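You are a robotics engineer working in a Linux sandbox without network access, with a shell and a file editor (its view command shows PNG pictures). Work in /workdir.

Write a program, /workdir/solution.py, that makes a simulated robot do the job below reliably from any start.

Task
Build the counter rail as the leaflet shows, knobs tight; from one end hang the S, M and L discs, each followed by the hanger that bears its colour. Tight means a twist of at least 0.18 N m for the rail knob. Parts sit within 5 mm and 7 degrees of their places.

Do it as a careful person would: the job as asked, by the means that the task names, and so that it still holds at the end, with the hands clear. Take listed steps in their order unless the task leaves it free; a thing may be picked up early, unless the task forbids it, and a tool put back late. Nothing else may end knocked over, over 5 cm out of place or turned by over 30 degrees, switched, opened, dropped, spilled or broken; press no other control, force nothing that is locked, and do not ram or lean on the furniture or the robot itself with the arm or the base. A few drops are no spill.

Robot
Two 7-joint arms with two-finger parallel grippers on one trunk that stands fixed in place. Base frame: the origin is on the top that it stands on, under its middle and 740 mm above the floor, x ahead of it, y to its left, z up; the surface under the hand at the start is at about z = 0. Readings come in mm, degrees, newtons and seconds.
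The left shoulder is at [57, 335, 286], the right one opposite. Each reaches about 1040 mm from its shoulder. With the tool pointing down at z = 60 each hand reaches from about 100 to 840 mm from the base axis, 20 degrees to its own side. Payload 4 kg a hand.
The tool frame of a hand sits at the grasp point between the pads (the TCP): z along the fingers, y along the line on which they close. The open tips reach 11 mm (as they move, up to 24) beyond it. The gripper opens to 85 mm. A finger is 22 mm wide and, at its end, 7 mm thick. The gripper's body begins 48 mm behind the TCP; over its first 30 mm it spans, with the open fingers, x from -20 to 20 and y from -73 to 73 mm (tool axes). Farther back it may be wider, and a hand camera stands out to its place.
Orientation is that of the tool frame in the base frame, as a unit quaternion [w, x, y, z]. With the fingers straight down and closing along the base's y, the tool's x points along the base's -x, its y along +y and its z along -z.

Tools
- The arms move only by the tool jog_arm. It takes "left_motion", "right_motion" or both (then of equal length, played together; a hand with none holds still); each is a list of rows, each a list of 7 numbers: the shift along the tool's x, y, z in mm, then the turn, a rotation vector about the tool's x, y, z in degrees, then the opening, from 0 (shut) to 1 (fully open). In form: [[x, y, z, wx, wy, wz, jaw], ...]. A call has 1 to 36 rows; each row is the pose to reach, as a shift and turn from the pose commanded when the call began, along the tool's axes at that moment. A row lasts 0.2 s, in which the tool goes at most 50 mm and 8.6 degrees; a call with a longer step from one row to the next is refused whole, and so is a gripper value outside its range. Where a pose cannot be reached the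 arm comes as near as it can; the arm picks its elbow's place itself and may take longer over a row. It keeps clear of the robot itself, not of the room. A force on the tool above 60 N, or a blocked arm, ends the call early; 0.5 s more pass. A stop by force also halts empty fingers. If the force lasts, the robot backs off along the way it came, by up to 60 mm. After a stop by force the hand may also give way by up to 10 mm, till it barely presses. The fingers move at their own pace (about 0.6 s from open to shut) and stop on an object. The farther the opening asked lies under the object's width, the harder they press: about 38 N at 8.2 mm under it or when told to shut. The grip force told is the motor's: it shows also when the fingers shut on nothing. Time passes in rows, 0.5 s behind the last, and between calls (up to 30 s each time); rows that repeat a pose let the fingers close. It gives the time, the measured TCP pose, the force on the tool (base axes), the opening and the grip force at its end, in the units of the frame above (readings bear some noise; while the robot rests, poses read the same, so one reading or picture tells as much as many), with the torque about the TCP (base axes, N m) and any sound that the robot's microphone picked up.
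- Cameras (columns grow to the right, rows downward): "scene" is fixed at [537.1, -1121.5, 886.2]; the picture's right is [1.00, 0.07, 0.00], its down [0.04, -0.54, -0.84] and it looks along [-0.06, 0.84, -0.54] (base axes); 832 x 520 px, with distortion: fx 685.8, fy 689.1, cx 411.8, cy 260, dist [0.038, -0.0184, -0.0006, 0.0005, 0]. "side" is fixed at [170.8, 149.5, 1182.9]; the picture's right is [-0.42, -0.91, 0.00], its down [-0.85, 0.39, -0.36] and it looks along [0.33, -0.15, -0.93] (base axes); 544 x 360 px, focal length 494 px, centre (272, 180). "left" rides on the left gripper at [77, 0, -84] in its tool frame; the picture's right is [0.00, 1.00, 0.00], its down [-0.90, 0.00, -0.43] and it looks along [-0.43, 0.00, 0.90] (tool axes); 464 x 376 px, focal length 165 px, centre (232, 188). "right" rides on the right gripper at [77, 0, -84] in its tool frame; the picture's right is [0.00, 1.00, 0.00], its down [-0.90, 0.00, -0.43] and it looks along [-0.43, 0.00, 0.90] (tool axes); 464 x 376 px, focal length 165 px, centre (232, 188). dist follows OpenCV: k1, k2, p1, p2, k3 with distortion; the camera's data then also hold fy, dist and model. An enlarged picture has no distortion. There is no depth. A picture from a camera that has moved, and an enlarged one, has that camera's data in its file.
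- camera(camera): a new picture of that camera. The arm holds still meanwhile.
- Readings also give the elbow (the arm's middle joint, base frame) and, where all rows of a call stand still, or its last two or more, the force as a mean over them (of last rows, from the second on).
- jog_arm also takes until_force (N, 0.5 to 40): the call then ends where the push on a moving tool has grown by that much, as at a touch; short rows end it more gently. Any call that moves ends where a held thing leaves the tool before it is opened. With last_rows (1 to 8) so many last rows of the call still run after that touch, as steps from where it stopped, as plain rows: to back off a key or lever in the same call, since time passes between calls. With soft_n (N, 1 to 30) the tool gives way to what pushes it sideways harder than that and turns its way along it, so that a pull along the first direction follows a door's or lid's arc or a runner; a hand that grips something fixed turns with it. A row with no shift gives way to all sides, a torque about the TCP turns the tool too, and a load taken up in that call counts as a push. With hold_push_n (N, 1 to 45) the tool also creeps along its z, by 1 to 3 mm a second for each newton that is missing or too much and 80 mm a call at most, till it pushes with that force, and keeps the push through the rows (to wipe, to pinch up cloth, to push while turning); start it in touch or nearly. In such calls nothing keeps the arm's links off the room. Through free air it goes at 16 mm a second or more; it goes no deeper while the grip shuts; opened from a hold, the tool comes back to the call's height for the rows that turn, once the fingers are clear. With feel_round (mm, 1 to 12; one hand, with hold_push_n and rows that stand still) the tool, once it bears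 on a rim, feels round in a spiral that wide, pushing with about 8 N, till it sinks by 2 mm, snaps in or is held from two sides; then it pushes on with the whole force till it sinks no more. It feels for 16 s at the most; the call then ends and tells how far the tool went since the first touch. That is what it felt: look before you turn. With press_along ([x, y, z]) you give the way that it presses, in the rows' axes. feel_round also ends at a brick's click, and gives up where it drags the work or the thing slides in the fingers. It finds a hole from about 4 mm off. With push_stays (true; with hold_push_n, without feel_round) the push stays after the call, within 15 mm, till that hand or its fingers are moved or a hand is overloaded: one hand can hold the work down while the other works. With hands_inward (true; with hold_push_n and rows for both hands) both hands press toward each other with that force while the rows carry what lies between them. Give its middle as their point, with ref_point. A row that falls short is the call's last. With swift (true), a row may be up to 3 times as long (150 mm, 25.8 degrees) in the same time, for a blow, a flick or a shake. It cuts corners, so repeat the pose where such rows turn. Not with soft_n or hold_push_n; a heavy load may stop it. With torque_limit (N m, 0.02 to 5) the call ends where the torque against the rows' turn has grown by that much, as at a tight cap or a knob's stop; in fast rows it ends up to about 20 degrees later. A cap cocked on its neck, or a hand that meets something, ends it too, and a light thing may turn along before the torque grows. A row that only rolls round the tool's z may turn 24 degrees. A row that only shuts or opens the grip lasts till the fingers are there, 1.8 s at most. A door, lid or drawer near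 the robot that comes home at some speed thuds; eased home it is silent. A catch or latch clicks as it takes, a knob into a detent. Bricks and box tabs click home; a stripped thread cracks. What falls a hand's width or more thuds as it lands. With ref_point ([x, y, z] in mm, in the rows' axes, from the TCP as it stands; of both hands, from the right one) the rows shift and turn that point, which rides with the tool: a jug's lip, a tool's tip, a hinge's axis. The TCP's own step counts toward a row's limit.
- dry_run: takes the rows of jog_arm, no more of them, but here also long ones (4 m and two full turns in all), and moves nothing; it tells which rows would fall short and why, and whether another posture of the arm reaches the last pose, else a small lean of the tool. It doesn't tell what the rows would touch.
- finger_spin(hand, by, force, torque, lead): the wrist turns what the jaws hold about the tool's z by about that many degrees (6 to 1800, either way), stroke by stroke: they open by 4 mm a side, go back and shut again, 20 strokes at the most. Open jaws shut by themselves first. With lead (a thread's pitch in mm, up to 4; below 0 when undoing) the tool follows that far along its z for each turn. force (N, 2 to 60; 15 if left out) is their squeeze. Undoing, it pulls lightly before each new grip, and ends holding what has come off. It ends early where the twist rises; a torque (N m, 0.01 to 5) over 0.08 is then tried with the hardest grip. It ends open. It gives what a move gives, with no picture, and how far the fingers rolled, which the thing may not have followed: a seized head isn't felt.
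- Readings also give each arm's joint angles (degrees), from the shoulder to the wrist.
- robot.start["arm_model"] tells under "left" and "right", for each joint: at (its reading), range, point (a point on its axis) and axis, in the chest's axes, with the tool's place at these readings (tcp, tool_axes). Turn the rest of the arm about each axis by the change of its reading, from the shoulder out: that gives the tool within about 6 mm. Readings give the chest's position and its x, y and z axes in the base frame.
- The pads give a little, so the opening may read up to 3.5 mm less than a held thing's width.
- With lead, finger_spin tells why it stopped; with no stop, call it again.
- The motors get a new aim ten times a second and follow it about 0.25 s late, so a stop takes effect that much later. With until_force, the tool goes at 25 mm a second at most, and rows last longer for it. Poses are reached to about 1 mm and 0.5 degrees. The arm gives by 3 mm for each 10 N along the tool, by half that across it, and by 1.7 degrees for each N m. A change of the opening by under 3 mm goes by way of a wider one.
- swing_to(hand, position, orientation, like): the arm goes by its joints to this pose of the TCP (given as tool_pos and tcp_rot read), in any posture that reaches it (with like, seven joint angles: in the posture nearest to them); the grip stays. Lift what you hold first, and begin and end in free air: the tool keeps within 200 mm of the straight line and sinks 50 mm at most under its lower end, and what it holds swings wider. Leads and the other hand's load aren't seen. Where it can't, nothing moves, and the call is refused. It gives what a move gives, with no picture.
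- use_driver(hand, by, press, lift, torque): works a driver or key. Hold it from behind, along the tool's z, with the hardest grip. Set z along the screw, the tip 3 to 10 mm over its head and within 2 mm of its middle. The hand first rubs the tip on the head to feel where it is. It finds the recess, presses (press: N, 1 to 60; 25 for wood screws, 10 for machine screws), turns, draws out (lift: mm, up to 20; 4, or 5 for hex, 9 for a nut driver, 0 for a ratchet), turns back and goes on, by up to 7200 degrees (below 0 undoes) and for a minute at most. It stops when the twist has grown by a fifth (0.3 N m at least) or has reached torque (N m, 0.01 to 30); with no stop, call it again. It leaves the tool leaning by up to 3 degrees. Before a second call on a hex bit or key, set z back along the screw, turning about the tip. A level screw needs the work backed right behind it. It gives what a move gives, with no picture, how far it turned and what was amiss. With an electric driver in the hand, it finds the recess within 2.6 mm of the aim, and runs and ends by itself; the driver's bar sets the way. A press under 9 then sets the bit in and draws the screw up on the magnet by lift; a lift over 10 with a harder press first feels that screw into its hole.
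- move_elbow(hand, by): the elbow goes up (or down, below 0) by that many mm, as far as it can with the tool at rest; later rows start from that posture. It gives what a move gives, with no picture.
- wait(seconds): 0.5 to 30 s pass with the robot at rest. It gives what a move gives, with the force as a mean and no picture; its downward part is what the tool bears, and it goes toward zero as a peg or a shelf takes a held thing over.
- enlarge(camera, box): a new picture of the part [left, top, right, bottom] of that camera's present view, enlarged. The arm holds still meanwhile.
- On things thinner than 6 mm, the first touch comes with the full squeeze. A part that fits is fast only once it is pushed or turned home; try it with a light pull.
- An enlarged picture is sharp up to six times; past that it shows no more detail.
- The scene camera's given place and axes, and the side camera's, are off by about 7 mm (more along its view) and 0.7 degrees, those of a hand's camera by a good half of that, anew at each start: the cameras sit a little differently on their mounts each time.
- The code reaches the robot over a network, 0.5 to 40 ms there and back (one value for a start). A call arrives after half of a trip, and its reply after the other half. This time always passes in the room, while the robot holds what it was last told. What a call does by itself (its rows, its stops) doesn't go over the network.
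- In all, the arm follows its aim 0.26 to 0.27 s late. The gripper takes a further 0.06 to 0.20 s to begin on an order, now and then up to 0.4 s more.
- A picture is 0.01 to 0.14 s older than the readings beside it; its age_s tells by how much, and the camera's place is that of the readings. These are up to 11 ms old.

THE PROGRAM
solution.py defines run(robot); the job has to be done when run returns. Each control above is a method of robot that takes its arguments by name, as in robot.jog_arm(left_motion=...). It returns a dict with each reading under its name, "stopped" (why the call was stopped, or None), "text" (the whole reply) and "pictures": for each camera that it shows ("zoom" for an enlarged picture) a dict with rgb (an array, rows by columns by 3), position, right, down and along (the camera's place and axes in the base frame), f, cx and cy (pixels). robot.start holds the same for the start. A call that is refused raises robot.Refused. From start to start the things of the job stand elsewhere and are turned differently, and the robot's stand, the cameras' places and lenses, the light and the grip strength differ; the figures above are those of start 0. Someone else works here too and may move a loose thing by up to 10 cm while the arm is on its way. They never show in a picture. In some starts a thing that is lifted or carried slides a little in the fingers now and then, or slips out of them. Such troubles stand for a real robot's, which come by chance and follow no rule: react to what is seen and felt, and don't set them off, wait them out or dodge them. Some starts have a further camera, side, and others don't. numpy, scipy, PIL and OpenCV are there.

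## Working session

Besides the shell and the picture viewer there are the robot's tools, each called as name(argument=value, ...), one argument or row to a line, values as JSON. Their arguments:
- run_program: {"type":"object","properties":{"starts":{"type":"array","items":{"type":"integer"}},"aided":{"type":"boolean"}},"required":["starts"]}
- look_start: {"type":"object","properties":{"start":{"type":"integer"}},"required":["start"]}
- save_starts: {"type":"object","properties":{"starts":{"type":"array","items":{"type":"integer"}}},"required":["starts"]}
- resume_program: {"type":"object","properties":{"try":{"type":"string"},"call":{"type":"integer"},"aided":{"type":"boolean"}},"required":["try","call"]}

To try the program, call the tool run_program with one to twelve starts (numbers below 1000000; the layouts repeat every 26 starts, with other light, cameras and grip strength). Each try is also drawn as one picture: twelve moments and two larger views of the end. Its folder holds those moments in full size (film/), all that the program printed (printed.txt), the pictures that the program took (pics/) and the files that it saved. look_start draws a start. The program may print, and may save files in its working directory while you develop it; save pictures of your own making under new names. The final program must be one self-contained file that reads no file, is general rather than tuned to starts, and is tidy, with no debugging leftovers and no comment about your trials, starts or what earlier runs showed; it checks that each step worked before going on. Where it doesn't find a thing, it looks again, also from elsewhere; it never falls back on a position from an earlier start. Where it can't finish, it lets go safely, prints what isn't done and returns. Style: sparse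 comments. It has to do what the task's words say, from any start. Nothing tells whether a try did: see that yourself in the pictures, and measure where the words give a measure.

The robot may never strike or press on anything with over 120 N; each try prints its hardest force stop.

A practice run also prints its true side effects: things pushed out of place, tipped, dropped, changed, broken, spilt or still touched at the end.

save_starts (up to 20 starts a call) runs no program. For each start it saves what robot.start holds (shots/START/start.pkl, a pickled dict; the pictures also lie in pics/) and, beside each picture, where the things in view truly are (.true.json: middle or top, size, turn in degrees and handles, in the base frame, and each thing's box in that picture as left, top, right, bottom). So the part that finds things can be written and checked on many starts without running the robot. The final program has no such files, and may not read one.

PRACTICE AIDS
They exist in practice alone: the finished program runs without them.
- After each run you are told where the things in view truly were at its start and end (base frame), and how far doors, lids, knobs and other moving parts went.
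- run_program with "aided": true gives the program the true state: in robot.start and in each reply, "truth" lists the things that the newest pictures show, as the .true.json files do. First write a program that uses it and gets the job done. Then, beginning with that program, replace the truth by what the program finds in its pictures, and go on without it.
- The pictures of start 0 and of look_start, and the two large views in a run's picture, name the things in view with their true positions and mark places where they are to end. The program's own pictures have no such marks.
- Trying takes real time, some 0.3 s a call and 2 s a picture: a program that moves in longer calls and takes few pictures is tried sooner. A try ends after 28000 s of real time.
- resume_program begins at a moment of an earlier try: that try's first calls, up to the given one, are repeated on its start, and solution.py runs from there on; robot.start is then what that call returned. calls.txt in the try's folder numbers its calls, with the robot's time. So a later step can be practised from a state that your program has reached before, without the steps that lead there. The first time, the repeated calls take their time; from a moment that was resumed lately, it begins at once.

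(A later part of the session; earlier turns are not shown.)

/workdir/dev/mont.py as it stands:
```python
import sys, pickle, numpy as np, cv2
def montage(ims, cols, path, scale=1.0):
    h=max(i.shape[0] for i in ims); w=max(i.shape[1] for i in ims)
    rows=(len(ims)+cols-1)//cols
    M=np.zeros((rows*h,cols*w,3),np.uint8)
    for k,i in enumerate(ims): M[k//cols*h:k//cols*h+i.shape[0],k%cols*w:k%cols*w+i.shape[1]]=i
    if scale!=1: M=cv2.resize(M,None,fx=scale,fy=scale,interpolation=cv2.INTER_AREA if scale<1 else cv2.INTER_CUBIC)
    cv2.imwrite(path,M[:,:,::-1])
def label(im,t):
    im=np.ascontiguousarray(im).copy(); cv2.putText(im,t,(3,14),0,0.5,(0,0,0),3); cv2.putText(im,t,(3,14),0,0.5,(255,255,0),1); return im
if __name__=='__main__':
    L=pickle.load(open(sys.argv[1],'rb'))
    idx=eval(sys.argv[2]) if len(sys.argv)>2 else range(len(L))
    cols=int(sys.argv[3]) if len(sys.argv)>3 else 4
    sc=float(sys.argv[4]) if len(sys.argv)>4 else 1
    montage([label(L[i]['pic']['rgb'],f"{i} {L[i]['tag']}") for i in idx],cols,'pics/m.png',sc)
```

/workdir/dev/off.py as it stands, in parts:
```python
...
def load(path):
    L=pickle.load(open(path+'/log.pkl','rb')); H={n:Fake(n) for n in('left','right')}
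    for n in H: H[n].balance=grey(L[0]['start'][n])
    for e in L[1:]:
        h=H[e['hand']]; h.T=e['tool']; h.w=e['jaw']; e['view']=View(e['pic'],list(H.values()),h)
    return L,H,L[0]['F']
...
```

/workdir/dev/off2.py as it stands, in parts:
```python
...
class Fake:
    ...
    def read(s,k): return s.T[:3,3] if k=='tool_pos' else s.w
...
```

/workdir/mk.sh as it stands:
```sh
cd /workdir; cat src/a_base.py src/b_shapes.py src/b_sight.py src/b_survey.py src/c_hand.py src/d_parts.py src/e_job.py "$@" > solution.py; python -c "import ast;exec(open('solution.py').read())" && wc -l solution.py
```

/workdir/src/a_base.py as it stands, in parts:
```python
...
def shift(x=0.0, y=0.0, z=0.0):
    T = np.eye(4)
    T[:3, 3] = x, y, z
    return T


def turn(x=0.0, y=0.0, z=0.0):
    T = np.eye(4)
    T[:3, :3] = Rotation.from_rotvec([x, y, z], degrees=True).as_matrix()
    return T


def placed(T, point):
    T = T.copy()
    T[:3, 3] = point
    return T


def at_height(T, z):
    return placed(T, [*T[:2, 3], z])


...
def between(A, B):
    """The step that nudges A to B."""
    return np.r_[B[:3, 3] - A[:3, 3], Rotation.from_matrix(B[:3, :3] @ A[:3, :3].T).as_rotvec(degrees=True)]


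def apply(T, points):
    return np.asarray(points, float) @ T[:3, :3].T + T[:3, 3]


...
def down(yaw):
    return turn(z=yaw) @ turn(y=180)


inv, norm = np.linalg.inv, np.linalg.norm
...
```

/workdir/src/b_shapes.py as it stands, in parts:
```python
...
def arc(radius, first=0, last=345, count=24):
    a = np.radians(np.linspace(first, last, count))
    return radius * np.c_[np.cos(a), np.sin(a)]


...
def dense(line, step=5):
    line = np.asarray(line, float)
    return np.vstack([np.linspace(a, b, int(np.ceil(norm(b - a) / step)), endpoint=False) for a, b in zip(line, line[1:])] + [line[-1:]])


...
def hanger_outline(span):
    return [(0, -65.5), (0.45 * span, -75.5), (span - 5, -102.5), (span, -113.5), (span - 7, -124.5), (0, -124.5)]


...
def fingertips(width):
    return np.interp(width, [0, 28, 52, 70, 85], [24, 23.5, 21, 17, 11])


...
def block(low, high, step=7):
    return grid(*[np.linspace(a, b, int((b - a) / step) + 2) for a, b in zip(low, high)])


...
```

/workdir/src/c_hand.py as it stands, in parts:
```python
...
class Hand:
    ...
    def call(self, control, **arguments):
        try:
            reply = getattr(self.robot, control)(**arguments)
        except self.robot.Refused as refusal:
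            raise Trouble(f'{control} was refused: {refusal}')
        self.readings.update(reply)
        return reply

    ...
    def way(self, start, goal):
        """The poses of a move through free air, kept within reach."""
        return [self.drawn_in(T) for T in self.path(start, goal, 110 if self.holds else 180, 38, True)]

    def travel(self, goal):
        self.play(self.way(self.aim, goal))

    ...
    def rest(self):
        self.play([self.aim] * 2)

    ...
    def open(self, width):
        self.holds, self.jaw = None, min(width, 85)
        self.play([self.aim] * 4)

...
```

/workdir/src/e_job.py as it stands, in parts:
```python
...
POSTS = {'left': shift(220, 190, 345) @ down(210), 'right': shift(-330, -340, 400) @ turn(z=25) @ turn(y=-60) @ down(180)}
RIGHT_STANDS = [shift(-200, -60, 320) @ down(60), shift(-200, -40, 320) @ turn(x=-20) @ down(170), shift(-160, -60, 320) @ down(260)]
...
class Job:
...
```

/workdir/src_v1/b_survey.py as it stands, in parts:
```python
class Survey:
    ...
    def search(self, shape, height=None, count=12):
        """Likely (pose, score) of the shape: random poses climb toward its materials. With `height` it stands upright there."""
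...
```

```bash
cd /workdir; grep -v '^$' runs/028_start12/printed.txt | sed -n 13,75p | cut -c1-150
```

```text
    75 choose  first upright left [ 279.7   79.8  184.8 -127.5  126.8   -0.2] 16 0.00
   142 spot    first upright [ 279.8   79.7  190.3    0.3   -0.4 -179. ] 0.68 pics 61-64
   148 spot    first upright [ 279.6   79.9  190.2    0.2   -0.2 -179.3] 0.76 pics 65-66
   153 feel    first upright [ 280.2   78.9  230.7    0.2    0.3 -178.7] 0.67 pics 67-70 -1.50 15.80
   164 feel    first upright [-190.2    0.2  233.1    0.1    0.1  179.3] 0.59 pics 71-74 -1.10 15.80
   171 lower   first upright [-190.1   -0.4  195.3    0.    -0.1  179.8] 0 0.28
   176 spot    first upright [-190.4   -0.7  194.7   -0.2   -0.2  179.1] 0.70 pics 75-78
   176 choose  second upright left [ 369.9   79.9  184.8 -126.8  127.5    0.1] 16 0.00
   184 spot    second upright [ 370.    79.6  190.6    0.2   -0.2 -179.6] 0.69 pics 79-82
   190 spot    second upright [ 369.7   79.3  190.5    0.1    0.3 -179.6] 0.76 pics 83-84
   195 feel    second upright [ 369.7   79.6  230.3    0.1   -0.  -179.3] 0.67 pics 85-88 -0.30 16.10
   204 feel    second upright [189.9   0.1 232.    0.1   0.3 179.9] 0.65 pics 89-92 -1.50 16.10
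   210 lower   second upright [190.1  -0.3 194.6   0.2   0.2 179.9] 0 -0.43
   215 spot    second upright [189.8  -0.8 194.4  -0.1  -0.1 179.5] 0.72 pics 93-96
   215 choose  bar left [  -0.  -130.    38.7  177.7   -0.     0.1] 8 0
   222 spot    bar [   0.2 -130.3   29.    -0.5   -0.    -0. ] 0.71 pics 97-101
   228 spot    bar [  -0.3 -130.2   28.9   -0.6   -0.1    0. ] 0.75 pics 102-103
   234 feel    bar [   0.7 -130.3   65.    -0.4   -0.    -0. ] 0.69 pics 104-108 -2.30 7.80
   245 feel    bar [ -0.5  -0.4 242.9   0.1  -0.1  -0. ] 0.68 pics 109-113 -0.80 7.80
   254 lower   bar [ -0.5  -1.4 204.9   0.3  -0.   -0. ] 0 -0.08
   258 spot    bar [ -0.4  -0.8 204.6   0.5  -0.   -0.1] 0.70 pics 114-118
   258 choose  first knob left [ 279.2 -122.9   40.3  142.1 -102.    10.3] 27.60 0.64
   266 spot    first knob [ 279.9 -125.2   25.1    0.1   -0.1  108.7] 0.73 pics 119-120
   271 spot    first knob [ 279.4 -124.9   25.1    0.1   -0.1  108.7] 0.70 pics 121-121
   276 feel    first knob [ 280.1 -125.5   55.6    0.1   -0.1  108.7] 0.71 pics 122-123 0.90 27.50
   276 put     first knob [ 270.1 -100.    24.8   -0.1    0.1  108.5] 8.01 68
   286 choose  first knob left [ 270.  -100.1   39.7 -146.2  105.    -0.2] 27.60 0
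   288 spot    first knob [ 270.3 -100.5   25.1    0.4   -0.5  108.5] 0.74 pics 124-125
   294 spot    first knob [ 269.9 -100.    25.1    0.4   -0.5  108.5] 0.66 pics 126-126
   300 feel    first knob [ 270.  -100.7   54.8    0.4   -0.7  108.5] 0.69 pics 127-128 -0.40 27.30
   314 feel    first knob [-190.3   -0.6  249.4    0.2    0.1 -131.1] 0.62 pics 129-130 -0.80 27.10
   318 lower   first knob [-190.4   -0.9  234.5    0.1    0.1 -131.1] 0 5.50
   386 spin    first knob [-190.    -1.6  231.6    0.1    1.  -120.9] strokes: 5
   459 spin    first knob [-188.7   -2.3  230.2    0.2    0.5 -121. ] strokes: 6
   495 spin    first knob [-188.5   -0.8  230.1    0.7   -0.4   24.6] stopped: the twist at the wrist rose to the torque asked for
   500 spot    first knob [-189.8    0.3  228.1    0.7   -0.1   24.6] 0.70 pics 131-132
   500 choose  second knob left [ 367.5 -121.6   39.7  151.5  -79.8   21.7] 27.60 2.56
   508 spot    second knob [ 369.7 -125.5   25.     0.3   -0.2 -155.6] 0.75 pics 133-134
   513 spot    second knob [ 369.7 -125.1   24.9    0.3   -0.2 -155.6] 0.73 pics 135-135
   518 feel    second knob [ 369.3 -125.2   55.7    0.4   -0.2 -155.6] 0.73 pics 136-137 0.20 28.00
   518 put     second knob [ 270.   -99.9   24.8   -0.1    0.  -155.7] 16.01 68
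   530 choose  second knob left [ 270.2 -100.1   40.2 -159.1   84.     0.1] 27.60 0
   534 spot    second knob [ 270.3 -100.    25.2   -0.3    0.9 -155.8] 0.74 pics 138-139
   539 spot    second knob [ 270.1  -99.7   25.2   -0.3    0.9 -155.8] 0.72 pics 140-140
   544 feel    second knob [ 271.1 -100.6   56.6   -0.3    0.9 -155.8] 0.72 pics 141-142 -1.20 27.60
   556 feel    second knob [190.6  -1.7 247.3  -0.1   0.  -90.6] 0.68 pics 143-144 -0.30 27.60
   560 lower   second knob [190.   -1.2 234.9  -0.   -0.1 -90.6] 0 5.90
   628 spin    second knob [189.3  -0.3 232.7   0.5  -1.1 -70.5] strokes: 5
   688 spin    second knob [188.6  -1.1 230.4  -0.1  -0.3 -71.1] strokes: 5
   738 spin    second knob [189.5   0.8 229.1  -0.6  -0.2 129.5] stopped: the twist at the wrist rose to the torque asked for
   742 spot    second knob [189.6  -0.  228.6  -0.   -0.6 129.5] 0.75 pics 145-146
   742 choose  yellow disc left [ 384.9  -19.9   80.5 -126.8  126.8   -0.8] 4 0.00
   747 spot    yellow disc [384.4 -20.6  47.4   0.1   0.7   0.3] 0.57 pics 147-148
   752 spot    yellow disc [384.5 -20.3  47.4   0.1   0.7   0.5] 0.47 pics 149-149
   758 feel    yellow disc [384.4 -21.1  98.1   0.1   0.6   0.1] 0.60 pics 150-151 -0.50 4.20
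   772 feel    yellow disc [-124.9   -0.3  261.5    0.4    0.1   -0.3] 0.55 pics 152-153 -0.60 4.20
   781 lower   yellow disc [-125.5   -0.7  205.9    0.3    0.    -0.3] 0 3.89
   785 spot    yellow disc [-125.4   -0.9  202.2    0.1    0.1   -0.2] 0.43 pics 154-155
   785 choose  green disc left [ 274.9  -23.5   81.  -123.8  124.2    6. ] 4 6.00
   795 spot    green disc [ 274.4  -20.7   48.1   -1.1   -0.  -179.7] 0.60 pics 156-157
   800 spot    green disc [ 273.4  -22.4   48.1   -2.6    0.4 -178.4] 0.42 pics 158-158
   806 feel    green disc [ 273.3  -21.1   99.9   -2.6    0.7 -178.7] 0.53 pics 159-160 0.20 3.80
   819 feel    green disc [-25.1  -1.5 261.9  -0.1   1.  179.4] 0.41 pics 161-162 -0.30 3.80
```

```bash
cd /workdir; grep -v '^$' runs/028_start11/printed.txt | sed -n '/green hanger left/,$p' | cut -c1-190; echo; grep -v '^$' runs/028_start12/printed.txt | sed -n '/yellow hanger left/,$p' | cut -c1-190 | head -40;  echo; grep -v '^$' runs/028_start23/printed.txt | sed -n '/green hanger left/,$p' | cut -c1-190 | head -32
```

```text
  1056 choose  green hanger left [-388.8    6.8  155.6  112.8 -112.6   25.3] 6 0.00
  1063 spot    green hanger [-387.2  -20.2  139.4    0.3    1.3    0.1] 0.63 pics 227-230
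green hanger: left hand out of reach, approached as far as the arm can: row 6 (row 6: the arm would meet the other arm; short by 4.0 mm and 0.0 degrees)
  1067 choose  green hanger left [-386.9    6.9  155.9  112.9 -112.2   24.5] 6 0.00
  1071 spot    green hanger [-387.4  -20.   139.7    0.4    1.3    0.1] 0.60 pics 231-234
green hanger: left hand out of reach, approached as far as the arm can: row 6 (row 6: the arm would meet the other arm; short by 6.0 mm and 0.0 degrees)
  1075 choose  green hanger right [-380.6  -48.6   82.8  114.8 -119.5  -63.8] 6 41.73
green hanger: right hand out of reach, approached as far as the arm can: row 5 (row 5: joint 6 at its end (1 is at the shoulder); short by 9.0 mm and 6.0 degrees)
  1092 choose  green hanger right [-388.4  -35.5   95.7  -94.4   95.4   49.9] 14 36
  1100 spot    green hanger [-387.3  -18.9  139.9   -0.1    1.2    0.1] 0.72 pics 235-238
  1106 spot    green hanger [-387.2  -18.7  140.2   -0.     1.2    0.2] 0.59 pics 239-240
  1113 feel    green hanger [-387.3  -18.7  210.7    0.6    1.3    0.3] 0.60 pics 241-244 0.60 15.70
  1113 offer   green hanger right [ -0.1  -0.1 340.1 -70.4  84.4  14.7] [-15.3  38.6 402.1 -83.7 148.3 -44. ]
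  1125 feel    green hanger [-16.8  14.7 381.7   6.3 -29.6 -24.7] 0.56 pics 245-247 0.00 15.70
  1125 choose  green hanger left [-14.9  39.4 401.5 -83.5 149.2 -44.8] 6 0.00
  1158 spot    green hanger [-18.   13.7 381.9   6.2 -29.6 -24.7] 0.73 pics 248-251
  1164 spot    green hanger [-18.3  13.7 381.9   6.2 -29.5 -24.7] 0.80 pics 252-253
  1182 feel    green hanger [-21.9   9.6 383.4   5.9 -29.4 -25. ] 0.64 pics 254-257 -0.20 5.80
  1190 feel    green hanger [ 25.5  47.6 394.5   1.   -0.2  -0.1] 0.74 pics 258-261 -1.10 5.80
  1202 feel    green hanger [ 25.5  18.  274.2  34.8  -0.1  -0. ] 0.64 pics 262-265 0.30 5.80
  1217 lower   green hanger [ 25.3  -1.4 192.5  -0.2  -0.1  -0.1] 0 0.90
  1221 spot    green hanger [ 25.2  -0.9 191.9   2.3   0.1  -0. ] 0.72 pics 266-269
  1221 choose  red hanger left [-278.9    6.9  155.6  112.8 -112.6   25.5] 6 0.00
  1230 spot    red hanger [-277.8  -20.8  140.4    0.2    1.1    0. ] 0.74 pics 270-273
  1238 spot    red hanger [-277.5  -20.2  140.1    0.2    1.     0. ] 0.77 pics 274-275
  1244 feel    red hanger [-278.3  -20.7  210.3    0.1    1.2   -0. ] 0.78 pics 276-279 0.00 6.10
  1258 feel    red hanger [126.2  44.  398.1   0.2  -0.2  -0.1] 0.74 pics 280-283 -0.30 6.10
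  1271 feel    red hanger [125.5  17.4 273.9  35.   -0.2  -0.3] 0.65 pics 284-287 -0.60 6.10
  1285 lower   red hanger [125.5  -2.5 192.7  -0.2  -0.1  -0.1] 0 1.09
  1289 spot    red hanger [125.7  -0.9 191.8   3.1   0.1  -0. ] 0.67 pics 288-291
  1308 still   yellow disc [-124.4   -0.3  201.6   -0.4    0.1    0.1] 0.58
  1308 still   green disc [ -24.5   -0.5  201.9   -0.1   -0.1 -179.8] 0.53
  1308 still   red disc [ 75.5  -0.7 201.9  -0.3   0.   -0.2] 0.61
  1308 still   yellow hanger [-74.6  -0.7 191.6   3.5   0.1  -0. ] 0.53
  1308 still   green hanger [ 25.1  -0.4 191.4   2.1   0.1  -0.1] 0.53
  1308 still   red hanger [125.9  -0.6 191.1   3.    0.2  -0.1] 0.55
The rail is built and hung.
RSS 308 CPU 298
END 1313.8 [] 

   874 choose  yellow hanger left [-333.9    7.2  154.8  112.7 -112.6   25.5] 6 0.00
   880 spot    yellow hanger [-332.7  -21.5  140.3    0.8    1.2   -0. ] 0.58 pics 174-177
   886 spot    yellow hanger [-332.1  -20.8  140.     0.7    1.6    0. ] 0.66 pics 178-179
   893 feel    yellow hanger [-332.1  -19.8  210.1   -0.5    1.2   -0. ] 0.66 pics 180-183 0.60 6.00
yellow hanger: the part slipped in the fingers
   952 still   yellow disc [-125.5   -0.3  201.7   -0.4   -0.    -0.1] 0.53
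   952 still   green disc [-24.7   0.2 201.9  -0.3   0.5 179.5] 0.54
   952 still   red disc [ 75.6   0.3 201.6   0.2   0.7 179.4] 0.57
   952 still   green hanger [-388.2  -20.   138.    -0.     1.    -0. ] 0.64
   952 still   red hanger [-278.   -20.1  138.6   -0.     1.    -0. ] 0.64
   952 guess   yellow hanger [-334.6    7.1  138.5    0.1   -0.    -0.2] 0.61
yellow hanger: left hand out of reach, approached as far as the arm can: row 2 (row 2: the arm would meet the other arm; short by 18.0 mm and 3.0 degrees)
  1010 choose  yellow hanger left [-334.5   34.2  154.9  112.7 -113.1   25.9] 6 0.00
  1015 spot    yellow hanger [-334.     7.2  139.7   -0.6    0.2   -0. ] 0.58 pics 214-217
  1021 spot    yellow hanger [-333.7    7.3  139.7   -0.6    0.6   -0. ] 0.64 pics 218-219
  1028 feel    yellow hanger [-333.4    7.6  210.5   -0.6    0.4   -0.1] 0.63 pics 220-223 -0.80 6.00
  1040 feel    yellow hanger [-75.6  44.5 398.    0.7  -0.   -0.4] 0.69 pics 224-227 -0.40 6.00
  1051 feel    yellow hanger [-75.3  17.6 274.4  35.   -0.1  -0.2] 0.59 pics 228-231 -0.60 6.00
  1066 lower   yellow hanger [-75.2  -1.4 191.7  -0.1  -0.2  -0.2] 0 0.15
  1070 spot    yellow hanger [-75.3  -1.1 192.1   0.1   0.1  -0.1] 0.71 pics 232-235
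  1070 choose  green hanger left [-389.3    7.2  154.3  112.8 -112.6   25.6] 6 0.00
  1076 spot    green hanger [-387.7  -19.9  138.1    0.     1.2   -0.1] 0.57 pics 236-239
  1082 spot    green hanger [-387.   -19.9  138.1   -0.     1.6    0. ] 0.64 pics 240-241
  1090 feel    green hanger [-380.6  -19.5  208.7    0.3    1.6   -0.4] 0.59 pics 242-245 -0.80 6.10
  1103 feel    green hanger [ 25.1  44.5 398.8  -0.4  -0.6  -0.1] 0.71 pics 246-249 -0.40 6.10
  1115 feel    green hanger [ 24.6  18.2 274.1  35.   -0.2   0.1] 0.61 pics 250-253 0.00 6.10
  1130 lower   green hanger [ 24.5  -0.9 191.8   0.2   0.   -0.1] 0 0.36
  1134 spot    green hanger [ 24.5  -0.8 191.7   0.8   0.   -0.1] 0.68 pics 254-257
  1134 choose  red hanger left [-279.1    7.3  154.9  112.7 -112.5   25.6] 6 0.00
  1142 spot    red hanger [-277.9  -20.8  140.1   -0.     0.9   -0. ] 0.75 pics 258-261
  1148 spot    red hanger [-277.5  -20.4  139.9   -0.     1.5    0. ] 0.67 pics 262-263
  1155 feel    red hanger [-277.5  -21.   209.9   -0.3    1.1   -0.2] 0.77 pics 264-267 -0.60 6.20
  1168 feel    red hanger [124.2  49.9 399.1  -1.   -0.1  -0.3] 0.72 pics 268-271 0.30 6.20
  1181 feel    red hanger [125.   18.  274.   35.   -0.1   0.2] 0.62 pics 272-275 0.10 6.20
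  1191 touched red hanger [123.9  -1.1 215.   13.5   0.2  -0.3]
  1192 touched red hanger [124.6  -2.4 215.3  10.7   0.2  -0.2]
  1194 lower   red hanger [125.   -2.7 215.6  -1.3  -0.1  -0.2] 0 23.64
  1197 feel    red hanger [124.5  -0.5 220.2   0.3  -0.   -0.3] 0.63 pics 276-279 -3.80 6.20
  1203 lower   red hanger [124.3  -1.8 216.   -0.   -0.2  -0.3] 1 24.45
  1208 lower   red hanger [126.2  -1.  215.7   0.    0.1   0.2] 2 24.25

   925 choose  green hanger left [-388.8    7.5  155.2  112.7 -112.4   25.5] 6 0.00
   931 spot    green hanger [-387.6  -20.2  138.4    0.1    1.1    0. ] 0.60 pics 196-199
   937 spot    green hanger [-387.8  -19.9  138.3    0.     0.8    0. ] 0.76 pics 200-201
   944 feel    green hanger [-388.7  -18.8  209.7   -0.4    0.8    0. ] 0.62 pics 202-205 -1.10 5.90
green hanger: the part slipped in the fingers
  1003 still   yellow disc [-125.4   -0.1  201.7   -0.1    0.2 -179.7] 0.55
  1003 still   green disc [-25.3  -0.2 202.   -0.6  -0.2   0.4] 0.52
  1003 still   red disc [ 74.5  -0.5 201.4  -0.6   0.1   0.2] 0.59
  1003 still   yellow hanger [-75.   -0.2 191.8   2.3   0.   -0. ] 0.59
  1003 still   red hanger [-277.5  -19.9  139.4   -0.1    1.3   -0. ] 0.57
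  1003 guess   green hanger [-263.2   29.4  127.6   -0.6   25.     2.3] 0.58
  1058 inspect green hanger [-262.8   29.4  126.8   -0.6   25.1    2.3] 0.63 pics 230-237
  1058 choose  green hanger left [-257.    56.9  141.6  109.2  -94.6    1.9] 6 0.00
  1068 spot    green hanger [-263.3   28.9  127.    -0.6   24.8    2.3] 0.65 pics 238-241
  1074 spot    green hanger [-263.8   29.2  127.1   -0.6   24.5    2.3] 0.64 pics 242-243
  1081 feel    green hanger [-263.9   29.3  197.    -0.6   24.7    2.3] 0.68 pics 244-247 -0.40 6.20
  1094 feel    green hanger [ 25.5  44.8 399.8  -0.   -0.    0.2] 0.74 pics 248-251 -1.50 6.20
  1107 feel    green hanger [ 25.3  18.  273.4  34.7   0.1   0.1] 0.64 pics 252-255 -0.30 6.20
  1117 touched green hanger [ 25.6  -1.5 214.4  13.8  -0.2  -0.1]
  1118 touched green hanger [ 25.   -2.4 215.4   8.8   0.2   0.1]
  1122 lower   green hanger [ 25.3  -3.6 192.2  -1.5   0.    0.2] 0 0.05
  1126 spot    green hanger [ 25.3  -0.8 190.7   4.7  -0.    0.2] 0.68 pics 256-259
  1126 choose  red hanger left [-278.9    7.4  155.4  112.7 -112.5   25.6] 6 0.00
  1134 spot    red hanger [-277.5  -19.8  139.    -0.2    1.3   -0. ] 0.65 pics 260-263
  1139 spot    red hanger [-277.6  -19.8  139.1   -0.2    1.1   -0. ] 0.73 pics 264-265
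  1146 feel    red hanger [-277.5  -19.1  207.9   -0.1    1.3    0. ] 0.78 pics 266-269 0.10 6.00
  1159 feel    red hanger [125.8  44.3 398.8   0.    0.4  -0.1] 0.72 pics 270-273 -0.70 6.00
  1172 feel    red hanger [125.1  18.1 273.5  34.9   0.2   0. ] 0.64 pics 274-277 -0.30 6.00
  1188 lower   red hanger [125.5  -0.6 191.1  -0.   -0.1   0. ] 0 -0.39
  1193 spot    red hanger [125.6   0.  190.7   2.3  -0.    0. ] 0.66 pics 278-281
  1212 still   yellow disc [-125.1   -0.   201.7   -0.2    0.3 -179.6] 0.52
  1212 still   green disc [-25.    0.1 201.9  -0.4  -0.1   0.4] 0.52
```

View /workdir/runs/028_start11/film.png

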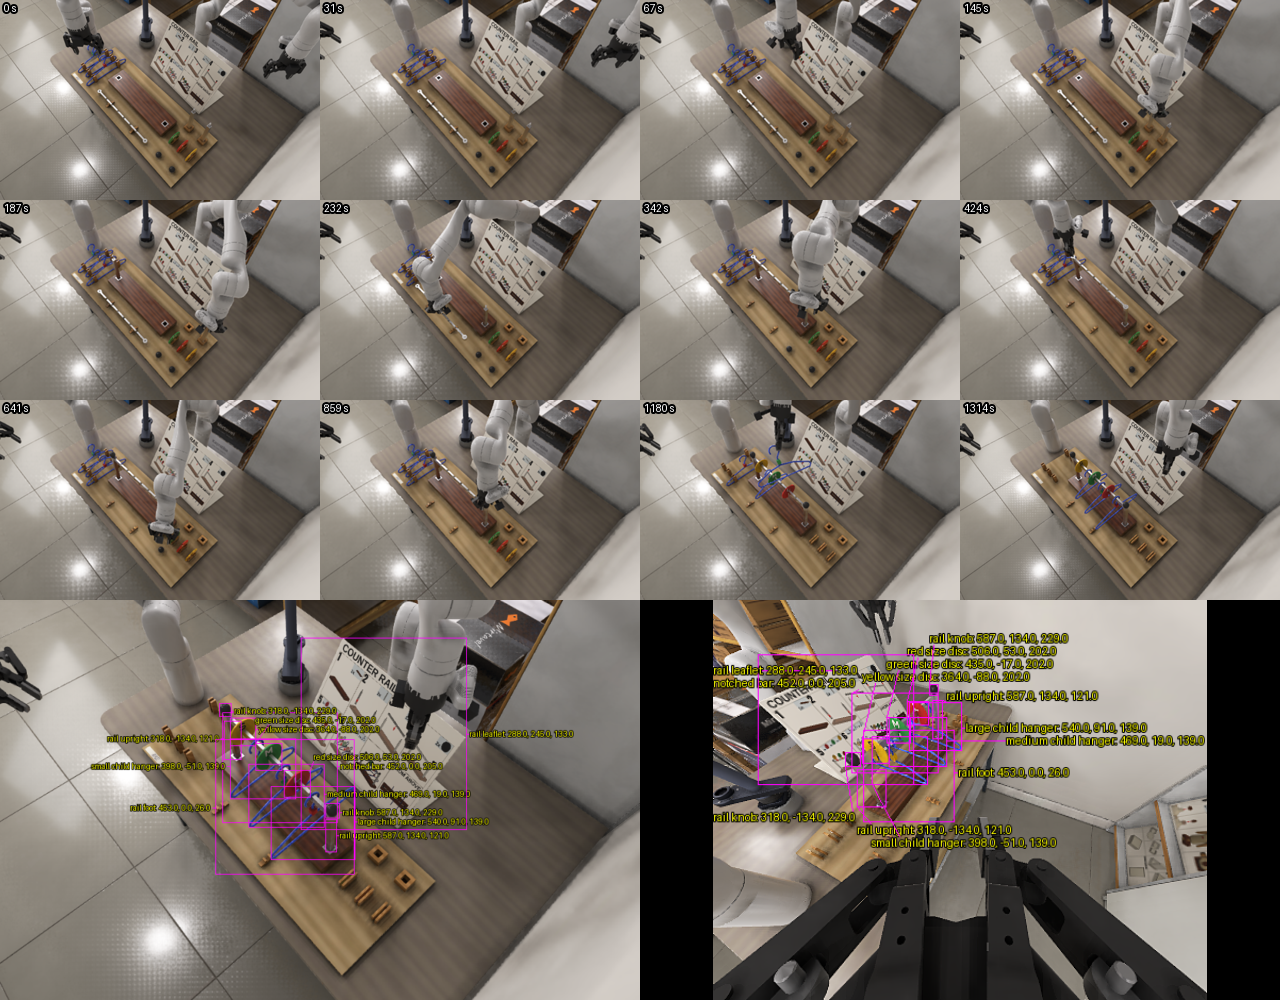

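```bash
cd /workdir; grep -v '^$' runs/028_start12/printed.txt | sed -n '/1181 feel/,$p' | cut -c1-150 | head -12; grep -h touched runs/02[4]*/printed.txt | cut -c1-120 | head -20; head -c 1500 runs/028_start11/calls.txt; grep -n " 106[3-9]\." runs/028_start11/calls.txt | cut -c1-300 | head; python - <<'EOF'
import pickle,numpy as np
np.set_printoptions(suppress=True,precision=1,linewidth=200)
for k in (0,11,12,20):
    s=pickle.load(open(f'shots/{k}/start.pkl','rb'))
    m=s['arm_model']['right']
    print(k,s['chest position'],s['chest axes'],np.array(m['point'])[:3].tolist(), s['right_joint angles'])
EOF
```

```text
  1181 feel    red hanger [125.   18.  274.   35.   -0.1   0.2] 0.62 pics 272-275 0.10 6.20
  1191 touched red hanger [123.9  -1.1 215.   13.5   0.2  -0.3]
  1192 touched red hanger [124.6  -2.4 215.3  10.7   0.2  -0.2]
  1194 lower   red hanger [125.   -2.7 215.6  -1.3  -0.1  -0.2] 0 23.64
  1197 feel    red hanger [124.5  -0.5 220.2   0.3  -0.   -0.3] 0.63 pics 276-279 -3.80 6.20
  1203 lower   red hanger [124.3  -1.8 216.   -0.   -0.2  -0.3] 1 24.45
  1208 lower   red hanger [126.2  -1.  215.7   0.    0.1   0.2] 2 24.25
  1214 lower   red hanger [125.1   0.2 191.8   0.    0.1   0.2] 3 0.35
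  1218 spot    red hanger [125.4  -0.1 191.5  -2.7   0.1   0.1] 0.67 pics 280-283
  1238 still   yellow disc [-125.7   -0.4  201.7   -0.3   -0.    -0.1] 0.48
  1238 still   green disc [-24.7   0.1 201.9  -0.2   0.  179.6] 0.53
  1238 still   red disc [ 75.6   0.2 201.7   0.1   0.6 179.2] 0.59
   949 touched green hanger [ 25.4  -0.7 212.5  13.3  -0.3   0.1]
   951 touched green hanger [ 25.1  -1.6 212.9   6.5  -0.    0.2]
1 1.6 s jog_arm
2 2.3 s jog_arm
3 11.9 s jog_arm
4 15.0 s jog_arm
5 15.9 s jog_arm
6 16.0 s camera
7 16.0 s enlarge
8 16.0 s enlarge
9 16.1 s enlarge
10 20.2 s jog_arm
11 21.1 s jog_arm
12 21.2 s camera
13 21.2 s enlarge
14 21.2 s enlarge
15 21.3 s enlarge
16 24.8 s jog_arm
17 25.8 s jog_arm
18 25.8 s camera
19 25.8 s enlarge
20 25.9 s enlarge
21 25.9 s enlarge
22 29.8 s jog_arm
23 30.7 s jog_arm
24 30.7 s camera
25 30.8 s enlarge
26 30.8 s enlarge
27 30.8 s enlarge
28 35.6 s jog_arm
29 37.4 s jog_arm
30 38.3 s jog_arm
31 38.3 s camera
32 38.3 s enlarge
33 40.5 s jog_arm
34 41.4 s jog_arm
35 41.5 s camera
36 41.5 s enlarge
37 43.3 s jog_arm
38 44.3 s jog_arm
39 44.3 s camera
40 44.3 s enlarge
41 44.3 s enlarge
42 44.4 s enlarge
43 45.8 s jog_arm
44 46.8 s jog_arm
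45 46.8 s camera
46 46.8 s enlarge
47 46.9 s enlarge
48 46.9 s enlarge
49 48.6 s jog_arm
50 49.6 s jog_arm
51 49.6 s camera
52 49.6 s enlarge
53 49.7 s enlarge
54 49.7 s enlarge
55 51.6 s jog_arm
56 52.6 s jog_arm
57 52.6 s camera
58 52.6 s enlarge
59 52.7 s enlarge
60 52.7 s enlarge
61 54.5 s jog_arm
62 55.4 s jog_arm
63 55.4 s camera
64 55.5 s enlarge
65 57.2 s jog_arm
66 58.1 s jog_arm
67 58.2 s camera
68 58.2 s enlarge
69 58.2 s enlarge
70 58.3 s enlarge
71 61.8 s jog_arm
72 62.8 s jog_arm
73 62.8 s camera
74 62.8 s enlarge
75 62.9 s enlarge
76 62.9 s enlarge
77 66.0 s jog_arm
78 67.0 s jog_arm
79 67.0 s camera
80 67.0 s enlarge
81 67.1 s enlarge
82 67.1 s enlarge
83 71.0 s jog_arm
84 72.0 s jog_arm
85 72.0 s cam556:556 1063.0 s jog_arm
557:557 1063.0 s enlarge
558:558 1063.1 s enlarge
559:559 1063.1 s enlarge
560:560 1063.1 s enlarge
561:561 1065.6 s swing_to
562:562 1067.3 s jog_arm
563:563 1068.2 s jog_arm
564:564 1068.9 s jog_arm
565:565 1069.7 s jog_arm
0 [-0.2, 0.3, 285.8] [[1.0, 0.0, 0.0], [0.0, 1.0, 0.0], [0.0, 0.0, 1.0]] [[60.0, -330.0, -128.3], [59.3, -335.3, 0.0], [122.5, -349.6, 200.3]] [-7.1, 17.8, -42.3, 87.3, 12.1, 79.6, 143.9]
11 [-0.1, -0.0, 285.7] [[1.0, 0.0, 0.0], [0.0, 1.0, 0.0], [0.0, 0.0, 1.0]] [[60.0, -330.0, -128.3], [57.5, -334.8, 0.0], [113.6, -371.1, 199.6]] [-27.4, 18.4, -64.3, 88.1, 16.6, 83.9, 142.5]
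12 [0.1, 0.1, 285.7] [[1.0, -0.0002, 0.0], [0.0002, 1.0, 0.0], [0.0, 0.0, 1.0]] [[60.0, -330.0, -128.3], [56.6, -334.1, 0.0], [140.6, -411.9, 176.7]] [-39.6, 32.9, -66.9, 86.3, 30.4, 80.9, 151.2]
20 [-0.2, -0.0, 285.9] [[1.0, -0.0002, 0.0], [0.0002, 1.0, 0.0], [0.0, 0.0, 1.0]] [[60.0, -330.0, -128.3], [56.3, -333.9, 0.0], [125.0, -407.3, 185.0]] [-43.3, 28.5, -77.3, 84.3, 27.7, 89.0, 147.1]
```

```bash
cd /workdir; cat dev/keep.py; grep -v '^$' runs/027_start20/printed.txt | cut -c1-200 | head -40; cat dev/show.py; cat dev/hpath.py | head -50
```

```text
import re
np.set_printoptions(suppress=True, precision=1, linewidth=220)
def note(*a): pass
def run(robot):
    job = Job(robot); L, R = job.left, job.right
    F = shift(452.6, -0.2) @ turn(z=45)
    print('shoulder', apply(inv(F), R.shoulder), [t['centre'] for t in robot.start['truth'] if 'foot' in t['name']])
    for h in job.hands: h.travel(at_height(h.aim, 345))
    R.travel(F @ POSTS['right']); print(R.read('joint angles'))
    H = Hanger('red', 122, 0)
    L.jaw = 21
    L.travel(F @ shift(-330, 60, 330) @ turn(x=-26) @ down(90))
    for lean in (-14, -20, -26, -32):
        out = []
        for back, up in ((0, 0), (35, 0), (70, 0), (0, 35), (0, 70), (0, 140), (0, 200)):
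            G = shift(z=up) @ F @ shift(0, -20, 138.5) @ shift(0, 22.6, 7) @ turn(x=lean) @ down(90) @ shift(z=13.5 - fingertips(6) - back)
            xs = list(range(-350, -421, -2))
            poses = [shift(*F[:3, 0] * x) @ G for x in xs]
            text = robot.dry_run(left_motion=[[*between(np.eye(4), inv(L.aim) @ T).tolist(), 21 / 85] for T in poses])['text']
            m = re.search(r'\(row (\d+): ([^;]*); short by ([\d.]+)', text)
            if m:
                k = int(m[1]) - 1; off = apply(poses[k], [0, 0, -60]) - R.shoulder
                out.append((back, up, xs[k], m[2][-12:], float(m[3]), round(norm(off[:2])), round(off[2])))
            else: out.append((back, up, None))
        print(lean, *out, sep='\n   ')
    print('\n' * 2500)
shoulder [-511.    44.5  285.9] [[453.0, 0.0, 26.0]]
[-82.   40.2 -56.1  77.9 -26.5  90.  102.6]
-14
   (0, 0, -394, 'he other arm', 5.0, 120, -72)
   (35, 0, -388, 'he other arm', 3.0, 124, -38)
   (70, 0, -386, 'he other arm', 5.0, 125, -4)
   (0, 35, -390, 'he other arm', 5.0, 123, -37)
   (0, 70, -386, 'he other arm', 5.0, 127, -2)
   (0, 140, -412, 'he other arm', 4.0, 102, 68)
   (0, 200, None)
-20
   (0, 0, -394, 'he other arm', 5.0, 118, -74)
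   (35, 0, -388, 'he other arm', 3.0, 123, -41)
   (70, 0, -386, 'he other arm', 4.0, 125, -8)
   (0, 35, -390, 'he other arm', 5.0, 122, -39)
   (0, 70, -386, 'he other arm', 5.0, 126, -4)
   (0, 140, -410, 'he other arm', 4.0, 103, 66)
   (0, 200, None)
-26
   (0, 0, -394, 'he other arm', 5.0, 117, -77)
   (35, 0, -390, 'he other arm', 4.0, 121, -46)
   (70, 0, -390, 'he other arm', 3.0, 123, -14)
   (0, 35, -390, 'he other arm', 5.0, 121, -42)
   (0, 70, -386, 'he other arm', 5.0, 125, -7)
   (0, 140, -408, 'he other arm', 4.0, 104, 63)
   (0, 200, None)
-32
   (0, 0, -394, 'he other arm', 5.0, 117, -81)
   (35, 0, -392, 'he other arm', 4.0, 120, -51)
   (70, 0, -400, 'he other arm', 4.0, 116, -21)
   (0, 35, -390, 'he other arm', 5.0, 121, -46)
   (0, 70, -386, 'he other arm', 5.0, 125, -11)
   (0, 140, -406, 'he other arm', 4.0, 105, 59)
   (0, 200, None)
exec(open('/workdir/dev/off2.py').read())
G=Log(sys.argv[1]); idx=eval(sys.argv[2]); ims=[]
for i in idx:
    items=[(shape_of(n),r[0]) for w,n,r,_ in G.notes if w in('spot','feel') and r[0] is not None and i in r[2]]
    ims.append(draw(G[i],items[:1],str(i)))
montage(ims,int(sys.argv[3]) if len(sys.argv)>3 else 4,'pics/m.png',float(sys.argv[4]) if len(sys.argv)>4 else 0.75)
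import numpy as np, pickle
exec(open('/workdir/src/a_base.py').read())
s=pickle.load(open('shots/0/start.pkl','rb')); m=s['arm_model']['left']
def outline(W):
    half=[(0,73),(.45*W,63),(W-5,36),(W,25),(W-7,14),(0,14)]
    arc=[(20*np.cos(a),138.5+20*np.sin(a)) for a in np.radians(np.linspace(-30,205,20))]
    P=[]
    for line in (half,[(-y,z) for y,z in half],[(0,73),(0,108)]+arc):
        for a,b in zip(line,line[1:]): P+= [np.array(a)+(np.array(b)-np.array(a))*t for t in np.linspace(0,1,25)]
    P=np.array(P); return np.c_[0*P[:,0],P[:,0],P[:,1]-138.5]
def boxd(P,c,h): return np.linalg.norm(np.maximum(np.abs(P[:,1:]-c)-h,0),axis=1).min()-3
def j6(T,S):
    w=apply(T,[0,0,-309.5])-S; d=norm(w)
    dev=np.degrees(np.arccos(np.clip((d*d+314.3**2-420.8**2)/(2*d*314.3),-1,1)))
    el=np.radians(np.degrees(np.arcsin(w[2]/d))-dev); h=unit(w[:2]); f=np.r_[h*np.cos(el),np.sin(el)]
    return d,angle(f,T[:3,2])
def check(path,pre,g):
    for a,b in zip(path,path[1:]):
        o=[]
        for t in np.linspace(0,1,12):
            y,z,al=np.array(a)+(np.array(b)-np.array(a))*t; r=[]
            for W,nx in((107,-75),(122,25),(137,125)):
                H=shift(nx,y,z)@turn(x=al); P=apply(H,outline(W))
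                lf=P[P[:,2]<280]; T=H@shift(0,*g)@turn(x=pre)@down(90)
                r.append([-boxd(P,[0,201.5],[4,6.5]),-boxd(P,[0,26],[55,15]),-((140+.5*lf[:,2]-lf[:,1]).min()*.894-3 if len(lf) else 99),*j6(T,np.array([-94,511,286.]))])
            o.append(np.max(r,0))
        print(b,np.round(np.abs(np.max(o,0)),1),np.sign(np.max(o,0)[:3]))
print([j['range'] for j in m['joints']] if 'joints' in m else m.keys())
check([(30,395,0),(80,390,20),(90,360,35),(52,318,38),(19,274,35),(3.8,246,30),(-1.5,225,24),(-0.5,210,12),(0,205,0)],-26,(27,16))
```

```bash
cd /workdir; cat > dev/keep.py <<'EOF'

import re
np.set_printoptions(suppress=True, precision=1, linewidth=220)
def note(*a): pass
def run(robot):
    job = Job(robot); L, R = job.left, job.right
    F = shift(452.6, -0.2) @ turn(z=45)
    for h in job.hands: h.travel(at_height(h.aim, 345))
    for T in RIGHT_STANDS + [POSTS['right']]: R.travel(F @ T)
    L.jaw = 21
    L.travel(F @ shift(-330, 60, 330) @ turn(x=-26) @ down(90))
    def probe():
        out = []
        for back, up in ((0, 0), (35, 0), (70, 0), (0, 70)):
            G = shift(z=up) @ F @ shift(0, -20, 138.5) @ shift(0, 24, 7) @ turn(x=-26) @ down(90) @ shift(z=13.5 - fingertips(6) - back)
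            xs = list(range(-360, -431, -2))
            poses = [shift(*F[:3, 0] * x) @ G for x in xs]
            text = robot.dry_run(left_motion=[[*between(np.eye(4), inv(L.aim) @ T).tolist(), 21 / 85] for T in poses])['text']
            m = re.search(r'\(row (\d+): ([^;]*); short by ([\d.]+)', text)
            out.append(m and (xs[int(m[1]) - 1] + float(m[3]), m[2][-3:]))
        print(R.read('joint angles'), R.read('elbow'), *out)
    probe()
    for yaw in (-40, -20, 20, 40, 55):
        T = placed(turn(z=yaw), R.shoulder) @ shift(*-R.shoulder) @ F @ POSTS['right']
        try: R.travel(T); R.rest(); print(yaw, end=' '); probe()
        except Trouble as t: print(t)
    R.travel(F @ POSTS['right']); probe()
    for k in range(3):
        r = R.call('move_elbow', hand='right', by=-15 if k else 100); print('elbow', end=' '); probe()
    print('\n' * 2500)
EOF
sh mk.sh dev/keep.py; cat > /tmp/hp.py <<'EOF'
exec(open('/workdir/dev/off2.py').read())
from scipy.optimize import minimize
def wirepts(span):
    half=hanger_outline(span); loop=half+[(-y,z) for y,z in half[-2::-1]]
    return np.vstack([dense([(0,y,z) for y,z in l],1) for l in (loop,[(0,-65),(0,-42),(0,-30.5),*arc(20,-30,205,20)])])
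def boxd(P,c,h): 
    d=np.abs(P[:,1:]-c)-h; return (norm(np.maximum(d,0),axis=1)+np.minimum(d.max(1),0)).min()
W=[wirepts(s) for s in(107,122,137)]
def check(way,gy):
    g=shift(0,gy,7)@turn(x=-26)@down(90)@shift(z=13.5-fingertips(6))
    fin=apply(g,block((-11,3,-14),(11,3.1,fingertips(6)),1))
    for a,b in zip(way,way[1:]):
        o=[]
        for t in np.linspace(0,1,12):
            y,z,al=np.array(a)+(np.array(b)-np.array(a))*t; H=shift(0,y,191.5+z)@turn(x=al)
            o.append([min(boxd(apply(H,P),[0,201.5],[4,6.5]) for P in W)-3,min(boxd(apply(H,P),[0,205],[4,10]) for P in W)-3,boxd(apply(H,fin),[0,205],[4,10]),min(boxd(apply(H,P),[0,26],[55,15]) for P in W)-3])
        print(b,np.min(o,0))
check(((52,126,38),(19,82,35),(3.8,54.5,30),(-1,32.3,25),(0,17.5,12),(0,13.5,0),(0,0,0)),22.6)
print()
check(((52,126,38),(19,82,35),(3.8,54.5,30),(-0.5,32.3,25),(1,17.5,12),(1,13.5,0),(0,0,0)),24.6)
EOF
python /tmp/hp.py
```

```text
1480 solution.py
(19, 82, 35) [15.2 15.2 65.5 53. ]
(3.8, 54.5, 30) [15.8 12.1 34.6 29.2]
(-1, 32.3, 25) [ 4.9  4.7 11.5 15.4]
(0, 17.5, 12) [ 4.2  4.2  2.4 15.4]
(0, 13.5, 0) [ 6.5  6.1  2.7 25.4]
(0, 0, 0) [-0.1 -6.6  2.8 23. ]

(19, 82, 35) [15.2 15.2 67.1 53. ]
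(3.8, 54.5, 30) [15.8 12.1 35.9 29.2]
(-0.5, 32.3, 25) [ 5.4  4.4 12.8 15.1]
(1, 17.5, 12) [ 4.8  4.8  5.1 15.1]
(1, 13.5, 0) [ 7.4  5.7  5.7 25.2]
(0, 0, 0) [-0.1 -6.6  5.1 23. ]
```

run_program(
  starts=[11,20],
  aided=true,
)

```text
start 11: the program ran to its end; ended at 54 s after 63 calls; force stops 0; side effects: none; picture: runs/029_start11/film.png
truly, at the start (base frame, mm): rail upright middle [594.0, 255.0, 117.0], turned 45.0 degrees; rail upright middle [658.0, 318.0, 117.0], turned 45.0 degrees; notched bar middle [544.0, -92.0, 29.0], turned 45.0 degrees; yellow size disc middle [739.0, 258.0, 48.0], turned 45.0 degrees; small child hanger middle [230.0, -251.0, 86.0], turned 45.0 degrees; green size disc middle [661.0, 180.0, 48.0], turned 45.0 degrees; medium child hanger middle [191.0, -289.0, 86.0], turned 45.0 degrees; red size disc middle [700.0, 219.0, 48.0], turned 45.0 degrees; large child hanger middle [269.0, -212.0, 86.0], turned 45.0 degrees; rail knob middle [739.0, 110.0, 25.0], turned 45.0 degrees; rail knob middle [803.0, 173.0, 25.0], turned 45.0 degrees; rail foot middle [453.0, 0.0, 26.0], turned 45.0 degrees; rail board middle [467.0, -14.0, 32.0], turned 45.0 degrees; rail leaflet middle [288.0, 245.0, 133.0], turned 41.0 degrees
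truly, at the end (base frame, mm): rail upright middle [594.0, 255.0, 117.0], turned 45.0 degrees; rail upright middle [658.0, 318.0, 117.0], turned 45.0 degrees; notched bar middle [544.0, -92.0, 29.0], turned 45.0 degrees; yellow size disc middle [739.0, 258.0, 48.0], turned 45.0 degrees; small child hanger middle [230.0, -251.0, 86.0], turned 45.0 degrees; green size disc middle [661.0, 180.0, 48.0], turned 45.0 degrees; medium child hanger middle [191.0, -289.0, 86.0], turned 45.0 degrees; red size disc middle [700.0, 219.0, 48.0], turned 45.0 degrees; large child hanger middle [269.0, -212.0, 86.0], turned 45.0 degrees; rail knob middle [739.0, 110.0, 25.0], turned 45.0 degrees; rail knob middle [803.0, 173.0, 25.0], turned 45.0 degrees

start 20: the program ran to its end; ended at 52 s after 63 calls; force stops 0; side effects: none; picture: runs/029_start20/film.png
truly, at the start (base frame, mm): rail upright middle [594.0, 254.0, 117.0], turned 45.0 degrees; rail upright middle [658.0, 318.0, 117.0], turned 45.0 degrees; notched bar middle [544.0, -92.0, 29.0], turned 45.0 degrees; yellow size disc middle [739.0, 258.0, 48.0], turned 45.0 degrees; small child hanger middle [230.0, -251.0, 86.0], turned 45.0 degrees; green size disc middle [661.0, 180.0, 48.0], turned 45.0 degrees; medium child hanger middle [191.0, -290.0, 86.0], turned 45.0 degrees; red size disc middle [700.0, 219.0, 48.0], turned 45.0 degrees; large child hanger middle [269.0, -212.0, 86.0], turned 45.0 degrees; rail knob middle [739.0, 109.0, 25.0], turned 45.0 degrees; rail knob middle [803.0, 173.0, 25.0], turned 45.0 degrees; rail foot middle [453.0, 0.0, 26.0], turned 45.0 degrees; rail board middle [467.0, -14.0, 32.0], turned 45.0 degrees
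truly, at the end (base frame, mm): rail upright middle [594.0, 254.0, 117.0], turned 45.0 degrees; rail upright middle [658.0, 318.0, 117.0], turned 45.0 degrees; notched bar middle [544.0, -92.0, 29.0], turned 45.0 degrees; yellow size disc middle [739.0, 258.0, 48.0], turned 45.0 degrees; small child hanger middle [230.0, -251.0, 86.0], turned 45.0 degrees; green size disc middle [661.0, 180.0, 48.0], turned 45.0 degrees; medium child hanger middle [191.0, -290.0, 86.0], turned 45.0 degrees; red size disc middle [700.0, 219.0, 48.0], turned 45.0 degrees; large child hanger middle [269.0, -212.0, 86.0], turned 45.0 degrees; rail knob middle [739.0, 109.0, 25.0], turned 45.0 degrees; rail knob middle [803.0, 173.0, 25.0], turned 45.0 degrees
```

```bash
cd /workdir; for s in 11 20; do grep -v '^$' runs/029_start$s/printed.txt | cut -c1-200; done
```

```text
[-64.1  30.4 -19.7  79.2 -43.2 100.2 117.7] [ 147.6 -522.5  650.6] (-388.0, 'arm') (-384.0, 'arm') (-384.0, 'arm') (-380.0, 'arm')
-40 [-96.3  29.2  -6.4  79.6 -47.8 104.4 121.9] [  31.9 -534.8  653.7] (-390.0, 'arm') (-388.0, 'arm') (-391.0, 'arm') (-384.0, 'arm')
-20 [-80.7  29.9 -13.8  79.2 -45.4 102.2 119.4] [  87.1 -537.4  652.6] (-389.0, 'arm') (-385.0, 'arm') (-387.0, 'arm') (-381.0, 'arm')
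20 [-48.8  31.9 -28.   78.6 -40.2  98.1 114.7] [ 198.3 -498.3  643.6] (-388.0, 'arm') (-383.0, 'arm') (-381.0, 'arm') (-378.0, 'arm')
40 [-32.5  33.2 -34.7  78.8 -37.5  95.9 112.6] [ 247.1 -458.6  640.7] (-388.0, 'arm') (-383.0, 'arm') (-380.0, 'arm') (-379.0, 'arm')
55 [-19.9  34.4 -39.3  78.6 -35.5  94.6 110.6] [ 278.6 -417.1  634.5] (-389.0, 'arm') (-384.0, 'arm') (-380.0, 'arm') (-380.0, 'arm')
[-65.4  30.9 -22.   79.2 -42.5  99.5 117.2] [ 145.8 -525.   647.2] (-388.0, 'arm') (-384.0, 'arm') (-384.0, 'arm') (-379.0, 'arm')
elbow [-52.9  28.9  -1.3  79.8 -49.4 105.7 123.2] [ 176.9 -493.4  653.5] (-388.0, 'arm') (-383.0, 'arm') (-381.0, 'arm') (-378.0, 'arm')
elbow [-71.3  32.7 -32.6  79.  -38.5  96.4 113.5] [ 126.  -545.7  640.2] (-388.0, 'arm') (-384.0, 'arm') (-385.0, 'arm') (-380.0, 'arm')
elbow [-76.7  35.4 -43.2  78.8 -33.7  93.2 109.2] [ 107.5 -566.3  631.1] (-389.0, 'arm') (-385.0, 'arm') (-386.0, 'arm') (-381.0, 'arm')
[-74.3  34.1 -38.4  78.6 -35.9  94.8 111.2] [ 117.5 -555.5  634.1] (-388.0, 'arm') (-384.0, 'arm') (-386.0, 'arm') (-381.0, 'arm')
-40 [-108.1   31.9  -26.9   78.6  -40.6   98.3  115.3] [ -12.7 -537.6  644.8] (-391.0, 'arm') (-389.0, 'arm') (-395.0, 'arm') (-387.0, 'arm')
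-20 [-91.4  33.  -32.9  78.2 -38.4  96.5 112.8] [  49.7 -555.5  641.5] (-389.0, 'arm') (-386.0, 'arm') (-390.0, 'arm') (-384.0, 'arm')
20 [-57.1  35.9 -44.   78.7 -33.   93.1 108.9] [ 184.5 -539.6  629.6] (-388.0, 'arm') (-383.0, 'arm') (-382.0, 'arm') (-379.0, 'arm')
40 [-39.2  37.5 -48.9  78.2 -30.4  91.9 106.6] [ 251.3 -495.6  620.5] (-388.0, 'arm') (-383.0, 'arm') (-380.0, 'arm') (-379.0, 'arm')
55 [-25.6  38.8 -52.3  78.2 -28.6  90.8 104.9] [ 289.8 -447.5  617.1] (-388.0, 'arm') (-383.0, 'arm') (-380.0, 'arm') (-380.0, 'arm')
[-74.8  34.1 -38.9  79.  -35.8  94.7 111.3] [ 114.3 -556.1  636.1] (-388.0, 'arm') (-384.0, 'arm') (-386.0, 'arm') (-381.0, 'arm')
elbow [-62.1  29.8 -16.1  79.6 -44.7 101.4 119.2] [ 152.9 -516.3  653. ] (-388.0, 'arm') (-383.0, 'arm') (-383.0, 'arm') (-379.0, 'arm')
elbow [-72.7  33.1 -34.9  79.1 -37.5  95.9 112.9] [ 120.5 -548.   641. ] (-388.0, 'arm') (-384.0, 'arm') (-385.0, 'arm') (-380.0, 'arm')
elbow [-78.3  36.2 -46.2  78.9 -32.3  92.5 108.1] [ 103.4 -573.7  628.3] (-389.0, 'arm') (-385.0, 'arm') (-387.0, 'arm') (-381.0, 'arm')
```

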